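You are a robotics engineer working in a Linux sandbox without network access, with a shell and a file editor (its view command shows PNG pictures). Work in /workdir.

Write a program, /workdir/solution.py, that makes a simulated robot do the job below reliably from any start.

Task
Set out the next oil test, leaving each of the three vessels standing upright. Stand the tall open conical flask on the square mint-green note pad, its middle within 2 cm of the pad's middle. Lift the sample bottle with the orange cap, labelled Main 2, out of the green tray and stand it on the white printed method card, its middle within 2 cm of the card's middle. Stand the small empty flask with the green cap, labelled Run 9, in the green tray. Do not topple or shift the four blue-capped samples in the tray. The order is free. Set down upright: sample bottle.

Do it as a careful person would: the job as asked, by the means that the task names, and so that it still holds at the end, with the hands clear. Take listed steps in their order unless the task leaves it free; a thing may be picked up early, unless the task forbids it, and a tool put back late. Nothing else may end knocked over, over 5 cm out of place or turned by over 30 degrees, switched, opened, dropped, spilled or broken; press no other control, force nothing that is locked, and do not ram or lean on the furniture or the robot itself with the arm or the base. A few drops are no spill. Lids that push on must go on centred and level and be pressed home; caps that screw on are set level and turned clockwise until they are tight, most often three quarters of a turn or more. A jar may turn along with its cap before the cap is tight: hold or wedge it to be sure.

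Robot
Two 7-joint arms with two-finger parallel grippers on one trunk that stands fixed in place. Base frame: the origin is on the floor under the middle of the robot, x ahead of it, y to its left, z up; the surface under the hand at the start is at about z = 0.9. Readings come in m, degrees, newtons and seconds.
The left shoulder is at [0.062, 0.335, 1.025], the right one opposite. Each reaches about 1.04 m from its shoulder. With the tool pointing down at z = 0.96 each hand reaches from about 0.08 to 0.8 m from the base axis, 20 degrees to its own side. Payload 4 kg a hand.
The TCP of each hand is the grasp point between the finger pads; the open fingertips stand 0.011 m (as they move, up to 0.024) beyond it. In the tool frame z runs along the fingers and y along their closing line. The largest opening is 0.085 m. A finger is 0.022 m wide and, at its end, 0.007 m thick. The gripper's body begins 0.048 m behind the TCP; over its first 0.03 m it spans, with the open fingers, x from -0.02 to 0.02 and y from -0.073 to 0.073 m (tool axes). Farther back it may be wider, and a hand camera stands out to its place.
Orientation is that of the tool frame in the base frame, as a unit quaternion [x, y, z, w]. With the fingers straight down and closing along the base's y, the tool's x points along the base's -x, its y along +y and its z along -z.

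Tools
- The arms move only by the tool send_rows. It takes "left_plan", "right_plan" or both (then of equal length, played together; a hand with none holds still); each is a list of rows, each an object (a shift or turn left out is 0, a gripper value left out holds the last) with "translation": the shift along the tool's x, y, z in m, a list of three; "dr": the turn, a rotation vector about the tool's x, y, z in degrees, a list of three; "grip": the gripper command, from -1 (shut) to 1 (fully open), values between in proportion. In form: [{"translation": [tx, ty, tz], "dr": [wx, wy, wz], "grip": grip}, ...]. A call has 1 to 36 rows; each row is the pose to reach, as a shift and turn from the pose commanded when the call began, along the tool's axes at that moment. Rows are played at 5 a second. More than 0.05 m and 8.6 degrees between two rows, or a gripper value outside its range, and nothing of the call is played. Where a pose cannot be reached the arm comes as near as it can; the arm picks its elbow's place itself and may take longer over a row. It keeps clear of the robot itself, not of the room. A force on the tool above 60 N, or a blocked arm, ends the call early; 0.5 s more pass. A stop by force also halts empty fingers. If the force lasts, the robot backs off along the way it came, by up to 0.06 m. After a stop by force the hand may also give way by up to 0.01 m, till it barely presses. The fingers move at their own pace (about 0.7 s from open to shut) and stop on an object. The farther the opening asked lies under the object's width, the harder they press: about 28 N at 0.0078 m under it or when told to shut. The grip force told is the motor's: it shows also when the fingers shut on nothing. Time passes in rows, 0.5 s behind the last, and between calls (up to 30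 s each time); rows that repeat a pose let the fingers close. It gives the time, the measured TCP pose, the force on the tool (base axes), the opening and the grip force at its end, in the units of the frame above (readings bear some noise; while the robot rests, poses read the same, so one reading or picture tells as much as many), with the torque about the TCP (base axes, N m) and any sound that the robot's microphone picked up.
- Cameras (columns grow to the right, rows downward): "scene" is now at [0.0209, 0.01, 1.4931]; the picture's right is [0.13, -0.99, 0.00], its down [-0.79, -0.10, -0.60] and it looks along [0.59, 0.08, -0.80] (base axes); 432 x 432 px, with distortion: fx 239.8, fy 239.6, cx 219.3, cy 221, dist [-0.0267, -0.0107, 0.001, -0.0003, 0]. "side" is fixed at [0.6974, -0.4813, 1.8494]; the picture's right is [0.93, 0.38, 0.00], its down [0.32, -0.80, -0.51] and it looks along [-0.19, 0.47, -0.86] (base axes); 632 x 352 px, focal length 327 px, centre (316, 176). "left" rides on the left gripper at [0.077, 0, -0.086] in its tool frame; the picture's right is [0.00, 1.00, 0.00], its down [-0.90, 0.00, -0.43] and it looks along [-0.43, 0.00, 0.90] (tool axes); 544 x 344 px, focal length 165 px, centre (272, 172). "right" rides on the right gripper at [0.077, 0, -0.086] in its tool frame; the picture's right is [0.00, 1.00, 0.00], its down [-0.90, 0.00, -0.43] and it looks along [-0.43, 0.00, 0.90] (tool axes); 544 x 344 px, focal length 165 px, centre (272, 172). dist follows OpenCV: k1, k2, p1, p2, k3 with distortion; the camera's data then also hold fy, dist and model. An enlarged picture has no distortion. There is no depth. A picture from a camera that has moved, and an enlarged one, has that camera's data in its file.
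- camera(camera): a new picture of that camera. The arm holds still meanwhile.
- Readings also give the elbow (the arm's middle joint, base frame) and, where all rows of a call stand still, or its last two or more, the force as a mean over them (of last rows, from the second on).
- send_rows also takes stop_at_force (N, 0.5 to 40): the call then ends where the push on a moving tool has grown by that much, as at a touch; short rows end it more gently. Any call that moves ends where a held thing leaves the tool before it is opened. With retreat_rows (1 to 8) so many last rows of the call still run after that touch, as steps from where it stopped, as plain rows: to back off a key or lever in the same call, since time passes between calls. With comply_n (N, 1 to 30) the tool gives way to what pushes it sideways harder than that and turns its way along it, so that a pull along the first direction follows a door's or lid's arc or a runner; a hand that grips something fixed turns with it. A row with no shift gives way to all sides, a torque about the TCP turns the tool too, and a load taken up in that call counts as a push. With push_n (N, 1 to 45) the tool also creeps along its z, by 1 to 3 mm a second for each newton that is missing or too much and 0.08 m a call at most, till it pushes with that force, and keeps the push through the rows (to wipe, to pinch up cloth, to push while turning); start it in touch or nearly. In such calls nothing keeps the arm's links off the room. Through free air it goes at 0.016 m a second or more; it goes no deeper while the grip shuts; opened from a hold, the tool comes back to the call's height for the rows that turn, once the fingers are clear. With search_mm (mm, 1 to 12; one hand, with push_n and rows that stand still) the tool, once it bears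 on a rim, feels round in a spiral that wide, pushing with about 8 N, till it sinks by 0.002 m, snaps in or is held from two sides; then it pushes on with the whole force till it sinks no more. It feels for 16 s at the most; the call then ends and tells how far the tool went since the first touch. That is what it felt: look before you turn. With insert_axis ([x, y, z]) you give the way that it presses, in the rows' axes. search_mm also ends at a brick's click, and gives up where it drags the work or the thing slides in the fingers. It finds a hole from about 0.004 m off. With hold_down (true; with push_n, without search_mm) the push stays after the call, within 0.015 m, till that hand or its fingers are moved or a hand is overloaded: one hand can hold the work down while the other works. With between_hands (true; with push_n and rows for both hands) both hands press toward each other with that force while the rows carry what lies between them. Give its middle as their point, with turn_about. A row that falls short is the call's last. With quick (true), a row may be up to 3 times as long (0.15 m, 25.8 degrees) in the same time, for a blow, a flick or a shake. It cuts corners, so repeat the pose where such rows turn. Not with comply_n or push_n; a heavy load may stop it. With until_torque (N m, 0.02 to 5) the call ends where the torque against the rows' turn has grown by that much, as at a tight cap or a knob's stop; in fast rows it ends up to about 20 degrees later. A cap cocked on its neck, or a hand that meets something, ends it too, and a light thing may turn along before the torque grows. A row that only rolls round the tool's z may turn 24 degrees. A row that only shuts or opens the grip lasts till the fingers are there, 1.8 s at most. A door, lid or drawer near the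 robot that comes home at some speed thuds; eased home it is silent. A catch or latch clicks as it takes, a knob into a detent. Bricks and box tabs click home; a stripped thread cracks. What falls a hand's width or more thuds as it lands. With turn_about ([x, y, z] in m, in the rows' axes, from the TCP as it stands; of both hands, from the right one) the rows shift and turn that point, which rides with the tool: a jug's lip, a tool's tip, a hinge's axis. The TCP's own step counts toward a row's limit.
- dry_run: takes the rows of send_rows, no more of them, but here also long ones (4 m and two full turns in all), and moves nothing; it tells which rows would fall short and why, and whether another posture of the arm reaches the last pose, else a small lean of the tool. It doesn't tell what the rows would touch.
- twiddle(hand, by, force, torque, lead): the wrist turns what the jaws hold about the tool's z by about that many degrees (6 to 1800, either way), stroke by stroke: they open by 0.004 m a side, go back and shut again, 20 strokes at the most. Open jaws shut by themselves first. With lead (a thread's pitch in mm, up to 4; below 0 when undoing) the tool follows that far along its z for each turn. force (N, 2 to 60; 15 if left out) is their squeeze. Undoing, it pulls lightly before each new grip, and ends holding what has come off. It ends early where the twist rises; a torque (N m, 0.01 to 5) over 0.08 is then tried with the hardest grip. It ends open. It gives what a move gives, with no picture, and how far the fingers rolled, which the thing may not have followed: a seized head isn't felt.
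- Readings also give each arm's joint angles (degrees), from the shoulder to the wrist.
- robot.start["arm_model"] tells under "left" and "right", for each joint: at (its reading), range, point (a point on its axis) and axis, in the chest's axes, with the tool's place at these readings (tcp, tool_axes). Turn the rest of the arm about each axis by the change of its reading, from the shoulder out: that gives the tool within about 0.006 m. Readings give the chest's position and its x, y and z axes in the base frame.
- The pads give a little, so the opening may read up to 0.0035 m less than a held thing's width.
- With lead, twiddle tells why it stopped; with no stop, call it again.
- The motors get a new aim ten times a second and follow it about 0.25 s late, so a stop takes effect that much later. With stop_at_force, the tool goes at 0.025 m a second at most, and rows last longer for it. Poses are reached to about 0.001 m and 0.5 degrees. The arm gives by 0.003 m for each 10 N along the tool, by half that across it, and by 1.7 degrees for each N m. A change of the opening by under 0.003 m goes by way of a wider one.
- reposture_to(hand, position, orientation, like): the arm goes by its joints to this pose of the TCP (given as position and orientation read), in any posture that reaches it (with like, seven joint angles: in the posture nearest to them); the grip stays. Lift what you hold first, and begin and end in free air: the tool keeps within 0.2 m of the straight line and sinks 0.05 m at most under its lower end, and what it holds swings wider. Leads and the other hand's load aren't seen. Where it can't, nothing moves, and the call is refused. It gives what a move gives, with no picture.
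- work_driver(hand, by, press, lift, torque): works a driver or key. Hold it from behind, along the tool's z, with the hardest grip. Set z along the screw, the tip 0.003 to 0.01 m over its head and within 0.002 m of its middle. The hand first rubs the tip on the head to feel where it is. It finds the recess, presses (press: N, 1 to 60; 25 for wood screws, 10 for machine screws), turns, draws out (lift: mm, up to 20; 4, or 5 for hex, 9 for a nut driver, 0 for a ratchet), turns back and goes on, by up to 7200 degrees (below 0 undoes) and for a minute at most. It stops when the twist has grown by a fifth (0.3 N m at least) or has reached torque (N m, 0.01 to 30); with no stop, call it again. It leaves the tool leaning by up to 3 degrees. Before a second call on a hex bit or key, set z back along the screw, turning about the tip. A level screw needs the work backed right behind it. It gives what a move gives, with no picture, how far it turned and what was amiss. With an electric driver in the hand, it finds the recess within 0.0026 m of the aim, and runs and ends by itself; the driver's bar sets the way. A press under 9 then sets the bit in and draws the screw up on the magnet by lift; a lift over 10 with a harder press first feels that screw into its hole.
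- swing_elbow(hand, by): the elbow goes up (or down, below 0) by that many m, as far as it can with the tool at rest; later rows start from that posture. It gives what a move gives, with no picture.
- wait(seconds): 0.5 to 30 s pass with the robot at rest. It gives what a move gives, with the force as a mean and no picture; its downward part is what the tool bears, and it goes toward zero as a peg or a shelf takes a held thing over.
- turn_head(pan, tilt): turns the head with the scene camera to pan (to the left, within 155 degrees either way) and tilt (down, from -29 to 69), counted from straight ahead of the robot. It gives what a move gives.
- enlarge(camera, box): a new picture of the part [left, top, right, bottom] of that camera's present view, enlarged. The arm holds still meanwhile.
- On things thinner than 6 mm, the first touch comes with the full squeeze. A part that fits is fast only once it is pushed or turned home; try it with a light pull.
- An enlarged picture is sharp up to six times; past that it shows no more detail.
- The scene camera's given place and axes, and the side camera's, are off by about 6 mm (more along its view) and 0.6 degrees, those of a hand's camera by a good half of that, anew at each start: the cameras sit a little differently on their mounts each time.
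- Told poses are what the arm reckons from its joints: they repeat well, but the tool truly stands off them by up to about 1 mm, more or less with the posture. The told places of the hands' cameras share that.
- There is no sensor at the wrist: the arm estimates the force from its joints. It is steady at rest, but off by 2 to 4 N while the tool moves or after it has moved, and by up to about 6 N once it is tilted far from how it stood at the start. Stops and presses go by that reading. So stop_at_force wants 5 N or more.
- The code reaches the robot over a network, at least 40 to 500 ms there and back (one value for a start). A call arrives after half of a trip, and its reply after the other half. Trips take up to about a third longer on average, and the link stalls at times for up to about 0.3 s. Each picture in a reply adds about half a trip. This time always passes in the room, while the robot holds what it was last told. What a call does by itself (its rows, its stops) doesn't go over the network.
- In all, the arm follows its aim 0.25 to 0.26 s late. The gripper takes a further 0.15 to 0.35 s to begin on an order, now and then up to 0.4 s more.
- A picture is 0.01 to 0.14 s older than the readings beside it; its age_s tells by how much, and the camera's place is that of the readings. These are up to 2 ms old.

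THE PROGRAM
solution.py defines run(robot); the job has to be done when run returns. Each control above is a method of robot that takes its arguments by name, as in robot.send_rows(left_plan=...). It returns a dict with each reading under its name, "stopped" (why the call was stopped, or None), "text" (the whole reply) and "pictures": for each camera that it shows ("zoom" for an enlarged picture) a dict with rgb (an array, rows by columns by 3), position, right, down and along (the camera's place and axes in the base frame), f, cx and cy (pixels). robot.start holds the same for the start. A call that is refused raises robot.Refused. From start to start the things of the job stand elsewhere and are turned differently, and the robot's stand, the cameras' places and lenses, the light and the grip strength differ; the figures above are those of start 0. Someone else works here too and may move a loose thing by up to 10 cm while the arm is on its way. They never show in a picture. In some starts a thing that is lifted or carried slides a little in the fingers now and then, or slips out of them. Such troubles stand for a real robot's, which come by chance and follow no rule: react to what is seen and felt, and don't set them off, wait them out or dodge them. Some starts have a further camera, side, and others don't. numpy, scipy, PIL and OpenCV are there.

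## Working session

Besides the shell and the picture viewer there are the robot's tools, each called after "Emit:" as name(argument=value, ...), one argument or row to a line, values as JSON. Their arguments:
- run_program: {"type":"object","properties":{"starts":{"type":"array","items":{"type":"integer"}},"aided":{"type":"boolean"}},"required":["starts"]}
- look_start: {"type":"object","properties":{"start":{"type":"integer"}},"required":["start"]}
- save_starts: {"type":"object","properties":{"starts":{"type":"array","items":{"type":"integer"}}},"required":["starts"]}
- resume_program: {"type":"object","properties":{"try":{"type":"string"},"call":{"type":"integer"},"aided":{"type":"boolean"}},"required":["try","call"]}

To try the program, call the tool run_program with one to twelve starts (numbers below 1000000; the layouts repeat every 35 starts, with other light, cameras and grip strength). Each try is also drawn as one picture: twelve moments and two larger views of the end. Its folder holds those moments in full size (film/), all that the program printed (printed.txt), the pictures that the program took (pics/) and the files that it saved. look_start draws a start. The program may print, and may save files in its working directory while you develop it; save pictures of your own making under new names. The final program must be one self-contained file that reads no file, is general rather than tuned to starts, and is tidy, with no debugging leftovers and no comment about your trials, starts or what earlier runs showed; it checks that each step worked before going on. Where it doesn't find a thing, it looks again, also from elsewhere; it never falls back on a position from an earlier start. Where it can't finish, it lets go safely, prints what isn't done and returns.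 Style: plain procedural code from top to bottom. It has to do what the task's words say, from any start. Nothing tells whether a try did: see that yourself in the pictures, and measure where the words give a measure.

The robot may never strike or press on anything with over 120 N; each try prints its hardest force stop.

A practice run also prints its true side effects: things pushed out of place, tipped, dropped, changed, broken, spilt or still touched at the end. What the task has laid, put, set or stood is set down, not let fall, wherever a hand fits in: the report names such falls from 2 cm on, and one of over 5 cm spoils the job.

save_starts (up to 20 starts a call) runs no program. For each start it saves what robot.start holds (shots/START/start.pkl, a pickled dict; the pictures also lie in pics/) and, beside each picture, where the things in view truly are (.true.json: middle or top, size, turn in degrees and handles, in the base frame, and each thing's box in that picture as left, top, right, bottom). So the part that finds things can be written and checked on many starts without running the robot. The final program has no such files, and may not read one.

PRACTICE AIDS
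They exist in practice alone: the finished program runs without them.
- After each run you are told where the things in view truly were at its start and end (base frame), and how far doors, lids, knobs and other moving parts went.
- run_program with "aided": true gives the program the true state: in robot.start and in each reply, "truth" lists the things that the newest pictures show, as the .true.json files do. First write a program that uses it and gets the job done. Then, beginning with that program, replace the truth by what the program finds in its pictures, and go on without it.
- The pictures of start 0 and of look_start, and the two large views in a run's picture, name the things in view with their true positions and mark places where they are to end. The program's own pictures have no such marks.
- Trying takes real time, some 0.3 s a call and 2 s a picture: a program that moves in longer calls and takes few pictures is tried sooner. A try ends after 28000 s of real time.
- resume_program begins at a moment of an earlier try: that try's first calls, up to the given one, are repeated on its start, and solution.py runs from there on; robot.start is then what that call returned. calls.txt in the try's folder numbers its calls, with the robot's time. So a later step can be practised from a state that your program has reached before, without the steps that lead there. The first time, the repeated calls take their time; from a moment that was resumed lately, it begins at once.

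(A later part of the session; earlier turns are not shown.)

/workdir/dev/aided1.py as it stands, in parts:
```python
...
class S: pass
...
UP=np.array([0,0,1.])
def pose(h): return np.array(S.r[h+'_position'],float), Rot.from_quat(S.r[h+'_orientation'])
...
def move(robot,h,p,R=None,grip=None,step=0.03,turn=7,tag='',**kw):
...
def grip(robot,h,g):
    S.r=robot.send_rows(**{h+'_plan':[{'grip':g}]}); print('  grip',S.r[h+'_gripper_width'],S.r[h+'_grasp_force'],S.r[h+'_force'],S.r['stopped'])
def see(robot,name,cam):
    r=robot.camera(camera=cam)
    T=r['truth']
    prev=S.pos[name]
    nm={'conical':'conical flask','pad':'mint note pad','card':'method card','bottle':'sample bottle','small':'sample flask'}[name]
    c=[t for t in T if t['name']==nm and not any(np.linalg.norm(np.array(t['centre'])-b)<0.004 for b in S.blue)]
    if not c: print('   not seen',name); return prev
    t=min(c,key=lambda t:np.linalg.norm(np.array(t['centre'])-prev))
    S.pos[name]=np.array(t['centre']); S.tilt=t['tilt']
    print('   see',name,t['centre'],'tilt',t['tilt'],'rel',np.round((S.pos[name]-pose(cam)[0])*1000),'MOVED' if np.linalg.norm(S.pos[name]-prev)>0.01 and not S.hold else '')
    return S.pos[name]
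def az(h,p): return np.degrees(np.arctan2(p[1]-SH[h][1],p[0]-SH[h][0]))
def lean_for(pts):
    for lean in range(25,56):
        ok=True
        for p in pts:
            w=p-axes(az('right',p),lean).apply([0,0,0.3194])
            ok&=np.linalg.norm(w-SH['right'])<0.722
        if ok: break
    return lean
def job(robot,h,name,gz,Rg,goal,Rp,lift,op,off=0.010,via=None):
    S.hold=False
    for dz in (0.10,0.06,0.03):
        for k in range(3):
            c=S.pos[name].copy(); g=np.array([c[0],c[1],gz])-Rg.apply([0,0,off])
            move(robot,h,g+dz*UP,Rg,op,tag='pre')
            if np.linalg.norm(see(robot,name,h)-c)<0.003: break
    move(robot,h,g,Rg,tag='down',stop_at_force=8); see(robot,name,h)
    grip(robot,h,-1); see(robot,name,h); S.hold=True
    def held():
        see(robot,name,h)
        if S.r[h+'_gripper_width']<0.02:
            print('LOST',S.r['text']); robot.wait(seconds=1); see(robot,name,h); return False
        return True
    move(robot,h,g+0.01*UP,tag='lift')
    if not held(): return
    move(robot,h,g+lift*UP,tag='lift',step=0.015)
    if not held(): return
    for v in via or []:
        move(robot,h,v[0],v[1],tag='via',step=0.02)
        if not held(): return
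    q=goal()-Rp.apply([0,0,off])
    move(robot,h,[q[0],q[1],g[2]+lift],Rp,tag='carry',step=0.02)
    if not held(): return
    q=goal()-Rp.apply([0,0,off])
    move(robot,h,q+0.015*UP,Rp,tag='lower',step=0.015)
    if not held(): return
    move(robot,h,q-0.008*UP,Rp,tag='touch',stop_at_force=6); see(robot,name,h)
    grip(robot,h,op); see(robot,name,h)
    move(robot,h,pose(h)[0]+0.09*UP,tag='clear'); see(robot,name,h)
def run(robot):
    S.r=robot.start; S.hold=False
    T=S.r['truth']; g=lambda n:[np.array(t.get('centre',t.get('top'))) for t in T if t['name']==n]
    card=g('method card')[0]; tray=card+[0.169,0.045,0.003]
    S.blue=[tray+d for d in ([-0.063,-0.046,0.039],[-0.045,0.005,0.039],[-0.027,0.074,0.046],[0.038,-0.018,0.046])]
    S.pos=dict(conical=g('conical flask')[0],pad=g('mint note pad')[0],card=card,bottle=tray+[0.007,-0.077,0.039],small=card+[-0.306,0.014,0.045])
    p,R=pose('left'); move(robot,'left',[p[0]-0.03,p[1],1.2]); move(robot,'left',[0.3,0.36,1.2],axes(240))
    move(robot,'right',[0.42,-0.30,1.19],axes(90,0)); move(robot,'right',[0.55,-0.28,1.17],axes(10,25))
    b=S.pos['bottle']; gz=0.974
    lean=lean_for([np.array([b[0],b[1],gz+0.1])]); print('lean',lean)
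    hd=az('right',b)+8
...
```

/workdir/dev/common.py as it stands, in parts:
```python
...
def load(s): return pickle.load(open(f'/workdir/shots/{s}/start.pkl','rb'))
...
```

```bash
cd /workdir/runs; grep -A22 "grip 0.03[01]" 004_start0/printed.txt | cut -c1-200 | head -24;  grep -A14 "grip 0.03[01]" 004_start14/printed.txt | cut -c1-200 | sed -n 7,14p; ls 004_start0/pics | grep right.png | tr '\n' ' '; grep -n "" 004_start0/calls.txt | sed -n 40,62p | cut -d: -f2 | tr '\n' ';'
```

```text
  grip 0.0307 27.7 [0.8, 1.1, 0.6] None
   see small [0.33, -0.2, 0.945] tilt 0 rel [  1.   6. -49.] 
lift right t 45.4 [ 0.329 -0.205  1.003] err [-0.1  0.6 -0.6] 0.1  [82, -22, 73, 129, -13, 48, 80] F [0.8, 0.9, 0.0] w 0.0307 28.2 []
   see small [0.329, -0.198, 0.955] tilt 0 rel [  0.   7. -48.] 
lift right t 47.5 [ 0.329 -0.205  1.088] err [-0.4 -0.1  0.5] 0.1  [71, -24, 56, 116, -11, 63, 70] F [-0.7, 2.5, -0.2] w 0.0307 27.4 []
   see small [0.329, -0.199, 1.04] tilt 0 rel [  0.   6. -49.] 
via right t 50.8 [ 0.55 -0.15  1.09] err [ 0.7 -0.2 -0.2] 0.2  [69, 14, 70, 100, -40, 52, 52] F [-0.3, 3.0, 0.7] w 0.0307 28.1 []
   see small [0.555, -0.146, 1.041] tilt 0 rel [  4.   4. -49.] 
carry right t 54.7 [ 0.846 -0.112  1.088] err [ 0.4 -1.4 -0.5] 0.5  [25, 57, 60, 23, -57, 77, 11] F [-0.7, 0.9, -0.1] w 0.0307 27.8 []
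   see small [0.852, -0.111, 1.039] tilt 1 rel [  6.   3. -49.] 
lower right t 56.9 [ 0.846 -0.112  1.011] err [-0.6  0.7  1.1] 0.3  [32, 58, 60, 41, -59, 65, 20] F [0.1, 1.5, -2.3] w 0.0307 27.9 []
   see small [0.851, -0.111, 0.964] tilt 0 rel [  6.   1. -48.] 
touch right t 58.8 [ 0.846 -0.112  0.988] err [-0.7 -0.   8.7] 0.2 stopped in row 1 (right hand): the force on the tool changed by as much as was asked; the commanded pose now l [33, 59, 59, 44, -59, 
   see small [0.851, -0.111, 0.949] tilt 0 rel [  6.   2. -48.] 
  grip 0.0535 0.1 [0.2, 1.0, 2.8] None
   see small [0.851, -0.111, 0.949] tilt 0 rel [  6.   2. -48.] 
clear right t 61.8 [ 0.845 -0.112  1.087] err [ 0.   0.2 -1.1] 0.1  [25, 57, 59, 23, -56, 77, 12] F [-2.1, 0.5, 0.3] w 0.0535 0.0 []
   see small [0.851, -0.111, 0.949] tilt 0 rel [   6.    1. -137.] 
 right t 64.9 [ 0.6  -0.25  1.15] err [-0.3  0.1  0.6] 0.4  [55, 19, 72, 84, -37, 66, 41] F [-1.5, 2.4, -0.5] w 0.0535 0.0 []
 right t 68.0 [ 0.35 -0.5   1.18] err [ 1.8 -0.3  3.3] 0.3  [40, 10, 87, 79, -10, 100, 45] F [-0.4, 1.1, 0.4] w 0.0535 0.1 []
pre left t 69.9 [0.43  0.322 1.125] err [0.9 0.2 0.1] 0.4  [5, 8, 5, 84, -1, 89, 112] F [-0.7, 0.0, 0.7] w 0.0766 0.0 []
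   see conical [0.43, 0.322, 0.972] tilt 0 rel [  -1.   -0. -153.] 
pre left t 71.2 [0.43  0.322 1.085] err [-1.   0.5 -0.1] 0.5  [5, 8, 5, 91, 0, 81, 112] F [-0.8, -0.6, 0.7] w 0.0766 0.1 []
via right t 52.9 [ 0.55 -0.15  1.09] err [ 0.1 -1.1  0. ] 0.3  [120, -28, 84, 111, 44, 32, -20] F [-3.0, 0.5, -2.7] w 0.0308 27.5 []
   see small [0.556, -0.147, 1.043] tilt 0 rel [  6.   4. -47.] 
carry right t 57.7 [ 0.895 -0.063  1.087] err [-41.4 -11.1   0.3] 2.1  [175, -63, 94, 44, 84, 66, -22] F [-1.0, 0.5, -0.1] w 0.0308 27.6 []
   see small [0.86, -0.072, 1.041] tilt 0 rel [  7.   2. -47.] 
lower right t 58.8 [ 0.895 -0.063  1.01 ] err [-38.8 -12.3  74.9] 1.6  [176, -63, 94, 44, 84, 66, -23] F [-0.4, -1.0, 3.9] w 0.0308 27.8 []
   see small [0.863, -0.073, 1.039] tilt 0 rel [  7.   2. -46.] 
touch right t 60.5 [ 0.895 -0.063  0.987] err [-31.2 -10.7  76.1] 1.4  [176, -65, 95, 44, 85, 64, -24] F [-0.7, 0.3, -0.5] w 0.0308 28.3 []
   see small [0.87, -0.072, 1.017] tilt 0 rel [  7.   2. -46.] 
000_right.png 008_right.png 010_right.png 012_right.png 014_right.png 017_right.png 019_right.png 021_right.png 022_right.png 025_right.png 026_right.png 028_right.png 030_right.png 033_right.png 035_right.png 039_right.png 041_right.png 043_right.png 045_right.png 048_right.png 050_right.png 052_right.png 055_right.png 057_right.png 060_right.png 062_right.png 064_right.png 066_right.png 40 44.2 s send_rows;41 44.4 s camera;42 45.4 s send_rows;43 45.5 s camera;44 47.5 s send_rows;45 47.6 s camera;46 50.8 s send_rows;47 50.9 s camera;48 54.7 s send_rows;49 54.9 s camera;50 56.9 s send_rows;51 57.0 s camera;52 58.8 s send_rows;53 58.9 s camera;54 60.2 s send_rows;55 60.4 s camera;56 61.8 s send_rows;57 62.1 s camera;58 64.9 s send_rows;59 68.0 s send_rows;60 69.9 s send_rows;61 70.0 s camera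;62 71.2 s send_rows;
```

```bash
cd /workdir; cat > dev/spy.py <<'E'

import pickle as _pk, time as _time
class Spy:
    def __init__(s,robot):
        s._r=robot; s.start=robot.start; s.Refused=robot.Refused; s.calls=[]; s._add('start',{},robot.start)
    def _add(s,name,kw,r):
        s.calls.append((name,kw,{k:v for k,v in r.items() if k not in('pictures','arm_model')}))
    def __getattr__(s,name):
        f=getattr(s._r,name)
        def g(**kw):
            try: r=f(**kw)
            except s.Refused as e:
                s._add(name,kw,{'refused':str(e)}); raise
            s._add(name,kw,r); return r
        return g
_run=run
def run(robot):
    import builtins
    spy=Spy(robot); log=open('log.txt','w'); old=builtins.print
    def pr(*a,**k): old('#%d'%(len(spy.calls)-1),*a,file=log,flush=True)
    globals()['print']=pr
    try: _run(spy)
    finally: _pk.dump(spy.calls,open('calls.pkl','wb'))
E
cat > dev/kin.py <<'E'
from common import *
from scipy.optimize import least_squares
M=load(0)['arm_model']
def axes(heading,lean=0):
    return Rot.from_euler('z',heading,degrees=True)*Rot.from_euler('y',180-lean,degrees=True)*Rot.from_euler('z',180,degrees=True)
def fk(h,q):
    m=M[h]; R=np.eye(3); t=np.zeros(3); pts=[]
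    for i in range(7):
        a=np.array(m['axis'][i]); a/=np.linalg.norm(a); p=np.array(m['point'][i]); Ri=Rot.from_rotvec(a*np.radians(q[i]-m['at'][i])).as_matrix()
        pts.append(R@p+t+[0,0,1.025]); t=t+R@(p-Ri@p); R=R@Ri
    return R@np.array(m['tcp'])+t+[0,0,1.025],R@np.array(m['tool_axes']).T,pts
def ik(h,p,R,q0,w=1e-4):
    def f(q):
        a,B,_=fk(h,q); return np.r_[a-p,0.3*Rot.from_matrix(B@R.as_matrix().T).as_rotvec(),w*np.radians(q-np.array(q0))*10]
    return least_squares(f,np.array(q0,float)).x
if __name__=='__main__':
    for h,p,R,q0 in [('right',[0.52,-0.30,1.20],axes(10,25),[-45,25,-60,80,15,70,0]),('right',[0.45,-0.33,1.20],axes(10,25),[-55,25,-70,80,15,70,0]),('left',[0.33,0.36,1.20],axes(250,0),[-45,20,-60,80,15,100,110])]:
        q=ik(h,np.array(p),R,q0); print(h,np.round(q),np.round(fk(h,q)[0],3),np.round(fk(h,q)[2][3],3))
E
cd dev; python3 kin.py
```

```text
right [-53.   8. -62.  80.   6.  72.   2.] [ 0.52 -0.3   1.2 ] [ 0.083 -0.375  1.443]
right [ -90.   23. -117.   89.   27.   77.  -15.] [ 0.45 -0.33  1.2 ] [ 0.045 -0.488  1.415]
left [-55.  -5. -41.  82.  -4. 102. 123.] [0.33 0.36 1.2 ] [0.029 0.298 1.443]
```

```bash
cd /workdir/dev; cat > k2.py <<'E'
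from kin import *
def ik2(h,p,R,q0,ey):
    def f(q):
        a,B,pts=fk(h,q); return np.r_[a-p,0.3*Rot.from_matrix(B@R.as_matrix().T).as_rotvec(),pts[3][1]-ey]
    return least_squares(f,np.array(q0,float)).x
for h,p,R,q0,ey in [('right',[0.54,-0.30,1.19],axes(10,25),[-45,25,-60,80,15,70,0],-0.47),('right',[0.50,-0.33,1.20],axes(10,25),[-55,25,-70,80,15,70,0],-0.48),('left',[0.33,0.30,1.19],axes(240,0),[-45,20,-60,80,15,100,110],0.46),('left',[0.33,0.30,1.19],axes(180,0),[-45,20,-60,80,15,100,110],0.46),('left',[0.36,0.25,1.19],axes(230,0),[-45,20,-60,80,15,100,110],0.42)]:
    q=ik2(h,np.array(p),R,q0,ey); print(h,np.round(q),np.round(fk(h,q)[0],3),np.round(fk(h,q)[2][3],3))
E
python3 k2.py
```

```text
right [-56.  23. -88.  78.  31.  76. -18.] [ 0.54 -0.3   1.19] [ 0.139 -0.47   1.414]
right [ -74.   22. -101.   82.   28.   77.  -13.] [ 0.5  -0.33  1.2 ] [ 0.091 -0.48   1.417]
left [ -80.   19. -113.   84.   18.  103.   90.] [0.33 0.3  1.19] [0.07  0.46  1.425]
left [ -80.   19. -113.   84.   18.  103.  150.] [0.33 0.3  1.19] [0.07  0.46  1.425]
left [-57.  15. -93.  79.  15. 102.  98.] [0.36 0.25 1.19] [0.104 0.42  1.434]
```

```bash
cd /workdir; python3 - <<'E'
src=open('dev/aided1.py').read()
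head=src[:src.index('def job(')]
head=head.replace("    r=robot.camera(camera=cam)\n    T=r['truth']","    r=robot.camera(camera=cam)\n    T=r['truth']\n    if zoom:\n        pic=r['pictures'][cam]; P=S.pos[name]+[0,0,{'conical':0.07,'bottle':0.04,'small':0.045}.get(name,0)]; d=P-pic['position']; z=d@pic['along']; u=pic['cx']+pic['f']*(d@pic['right'])/z; v=pic['cy']+pic['f']*(d@pic['down'])/z; hw=max(35,pic['f']*zoom/z)\n        if 0<u<pic['rgb'].shape[1] and 0<v<pic['rgb'].shape[0]: robot.enlarge(camera=cam,box=[int(max(0,u-hw)),int(max(0,v-hw)),int(min(pic['rgb'].shape[1],u+hw)),int(min(pic['rgb'].shape[0],v+hw))])")
head=head.replace("def see(robot,name,cam):","def see(robot,name,cam,zoom=0):").replace("pose(cam)[0]","pose('left' if cam=='left' else 'right')[0]")
body='''
def job(robot,h,name,gz,Rg,goal,Rp,lift,op,off=0.010,via=None):
  base={'conical':0.972,'bottle':0.939,'small':0.9455}[name]
  for attempt in range(4):
    S.hold=False
    Rg_=Rg(S.pos[name])
    for dz in (0.10,0.04,0.0):
        for k in range(3):
            c=S.pos[name].copy(); g=np.array([c[0],c[1],gz+c[2]-base])-Rg_.apply([0,0,off])
            move(robot,h,g+dz*UP,Rg_,op,tag='pre')
            if np.linalg.norm(see(robot,name,h,0.04 if dz else 0)-c)<0.003: break
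            if dz<0.1: move(robot,h,g+0.06*UP,Rg_,op,tag='back')
        if S.tilt>20: print('EVENT TOPPLED',name); robot.camera(camera='scene'); return
    grip(robot,h,-1); see(robot,name,h); S.hold=True
    rel=S.pos[name]-pose(h)[0]
    def held(tag,zoom=0):
        see(robot,name,h,zoom)
        if S.r[h+'_gripper_width']<0.02:
            print('EVENT LOST',name,tag,S.r['stopped'],pose(h)[0],S.pos[name],S.tilt); grip(robot,h,op); move(robot,h,pose(h)[0]*[1,1,0]+[0,0,max(1.12,pose(h)[0][2])]); see(robot,name,h,0.1); return False
        d=S.pos[name]-pose(h)[0]
        if abs(d[2]-rel[2])>0.003 or S.tilt>2: print('EVENT SLID',name,tag,np.round((d-rel)*1000),S.tilt,S.r[h+'_gripper_width']); rel[:]=d
        return True
    move(robot,h,g+lift[0]*UP,tag='lift',step=0.015)
    if not held('lift',0.04): continue
    ok=True
    for v in via(S.pos[name]) if via else []:
        move(robot,h,v[0],v[1],tag='via',step=0.025)
        if not held('via'): ok=False; break
    if not ok: continue
    q=goal()-Rp.apply([0,0,off])
    move(robot,h,[q[0],q[1],gz+0.007+lift[1]],Rp,tag='carry',step=0.025)
    if not held('carry',0.05): continue
    q=goal()-Rp.apply([0,0,off])
    slid=gz+0.007*(off>0)-base+rel[2]
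    move(robot,h,q+(0.012-slid)*UP,Rp,tag='lower',step=0.015)
    if not held('lower',0.08): continue
    move(robot,h,q-0.008*UP,Rp,tag='touch',stop_at_force=6); held('touch')
    grip(robot,h,op)
    move(robot,h,pose(h)[0]+0.09*UP,tag='clear'); see(robot,name,h,0.08)
    return
def rep(robot,h,p,R,like):
    try:
        S.r=robot.reposture_to(hand=h,position=list(p),orientation=R.as_quat().tolist(),like=like); print('reposture',S.r['t'],S.r[h+'_joint angles'],S.r[h+'_position'],S.r['stopped'])
    except robot.Refused as e: print('EVENT REFUSED',e)
def run(robot):
    S.r=robot.start; S.hold=False
    T=S.r['truth']; g=lambda n:[np.array(t.get('centre',t.get('top'))) for t in T if t['name']==n]
    card=g('method card')[0]; tray=card+[0.169,0.045,0.003]
    S.blue=[tray+d for d in ([-0.063,-0.046,0.039],[-0.045,0.005,0.039],[-0.027,0.074,0.046],[0.038,-0.018,0.046])]
    S.pos=dict(conical=g('conical flask')[0],pad=g('mint note pad')[0],card=card,bottle=tray+[0.007,-0.077,0.039],small=card+[-0.306,0.014,0.045])
    p,R=pose('left'); move(robot,'left',[min(p[0],0.40),p[1],1.19]); rep(robot,'left',[0.33,0.30,1.19],axes(240),[-80,19,-113,84,18,103,90])
    robot.camera(camera='left'); robot.enlarge(camera='left',box=[136,20,408,200])
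    p,R=pose('right'); move(robot,'right',[p[0],p[1],max(p[2],1.19)]); rep(robot,'right',[0.54,-0.30,1.19],axes(10,25),[-56,23,-88,78,31,76,-18])
    S.r=robot.turn_head(pan=-5,tilt=48); robot.camera(camera='scene'); robot.camera(camera='right')
    move(robot,'right',card+[-0.05,-0.02,0.22],axes(10,28)); see(robot,'card','right',0.11)
    move(robot,'right',tray+[-0.075,0,0.23],axes(10,40)); robot.camera(camera='right'); robot.enlarge(camera='right',box=[166,60,378,240])
    b=S.pos['bottle']; gz=0.971
    lean=lean_for([np.array([b[0],b[1],gz+0.1])]); print('lean',lean)
    hd=az('right',b)+8
    def cardgoal():
        see(robot,'card','scene',0.12)
        return np.r_[see(robot,'card','right')[:2],gz]
    job(robot,'right','bottle',gz,lambda c:axes(hd,lean),cardgoal,axes(hd,lean),(0.10,0.10),0.35)
    spot=tray+[0.046,0.058,0.085]
    lean=lean_for([spot+0.10*UP]); print('lean',lean)
    Rp=axes(az('right',spot),lean)
    move(robot,'right',[0.5,-0.25,1.12],axes(40,lean))
    job(robot,'right','small',0.985,lambda c:axes(np.interp(c[0],[0.35,0.7],[80,az('right',spot)]),lean),lambda: spot,Rp,(0.04,0.11),0.25,via=lambda c:[(np.r_[tray[:2]+[-0.19,0.03],1.04],Rp),(np.r_[tray[:2]+[-0.17,0.03],1.105],Rp)] if c[0]<tray[0]-0.15 else [(np.r_[c[:2],1.105],Rp)])
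    move(robot,'right',[0.6,-0.28,1.15],axes(20,30)); move(robot,'right',[0.40,-0.52,1.18],axes(0,15))
    c=S.pos['conical']; p=S.pos['pad']
    job(robot,'left','conical',1.025,lambda c:axes(az('left',c)+250),lambda: np.r_[see(robot,'pad','left')[:2],1.033],axes(az('left',p)+250),(0.035,0.028),0.8,off=0)
    robot.camera(camera='scene')
'''
open('dev/aided2.py','w').write(head+body)
E
cat dev/aided2.py dev/spy.py > solution.py
```

```text
(no output)
```

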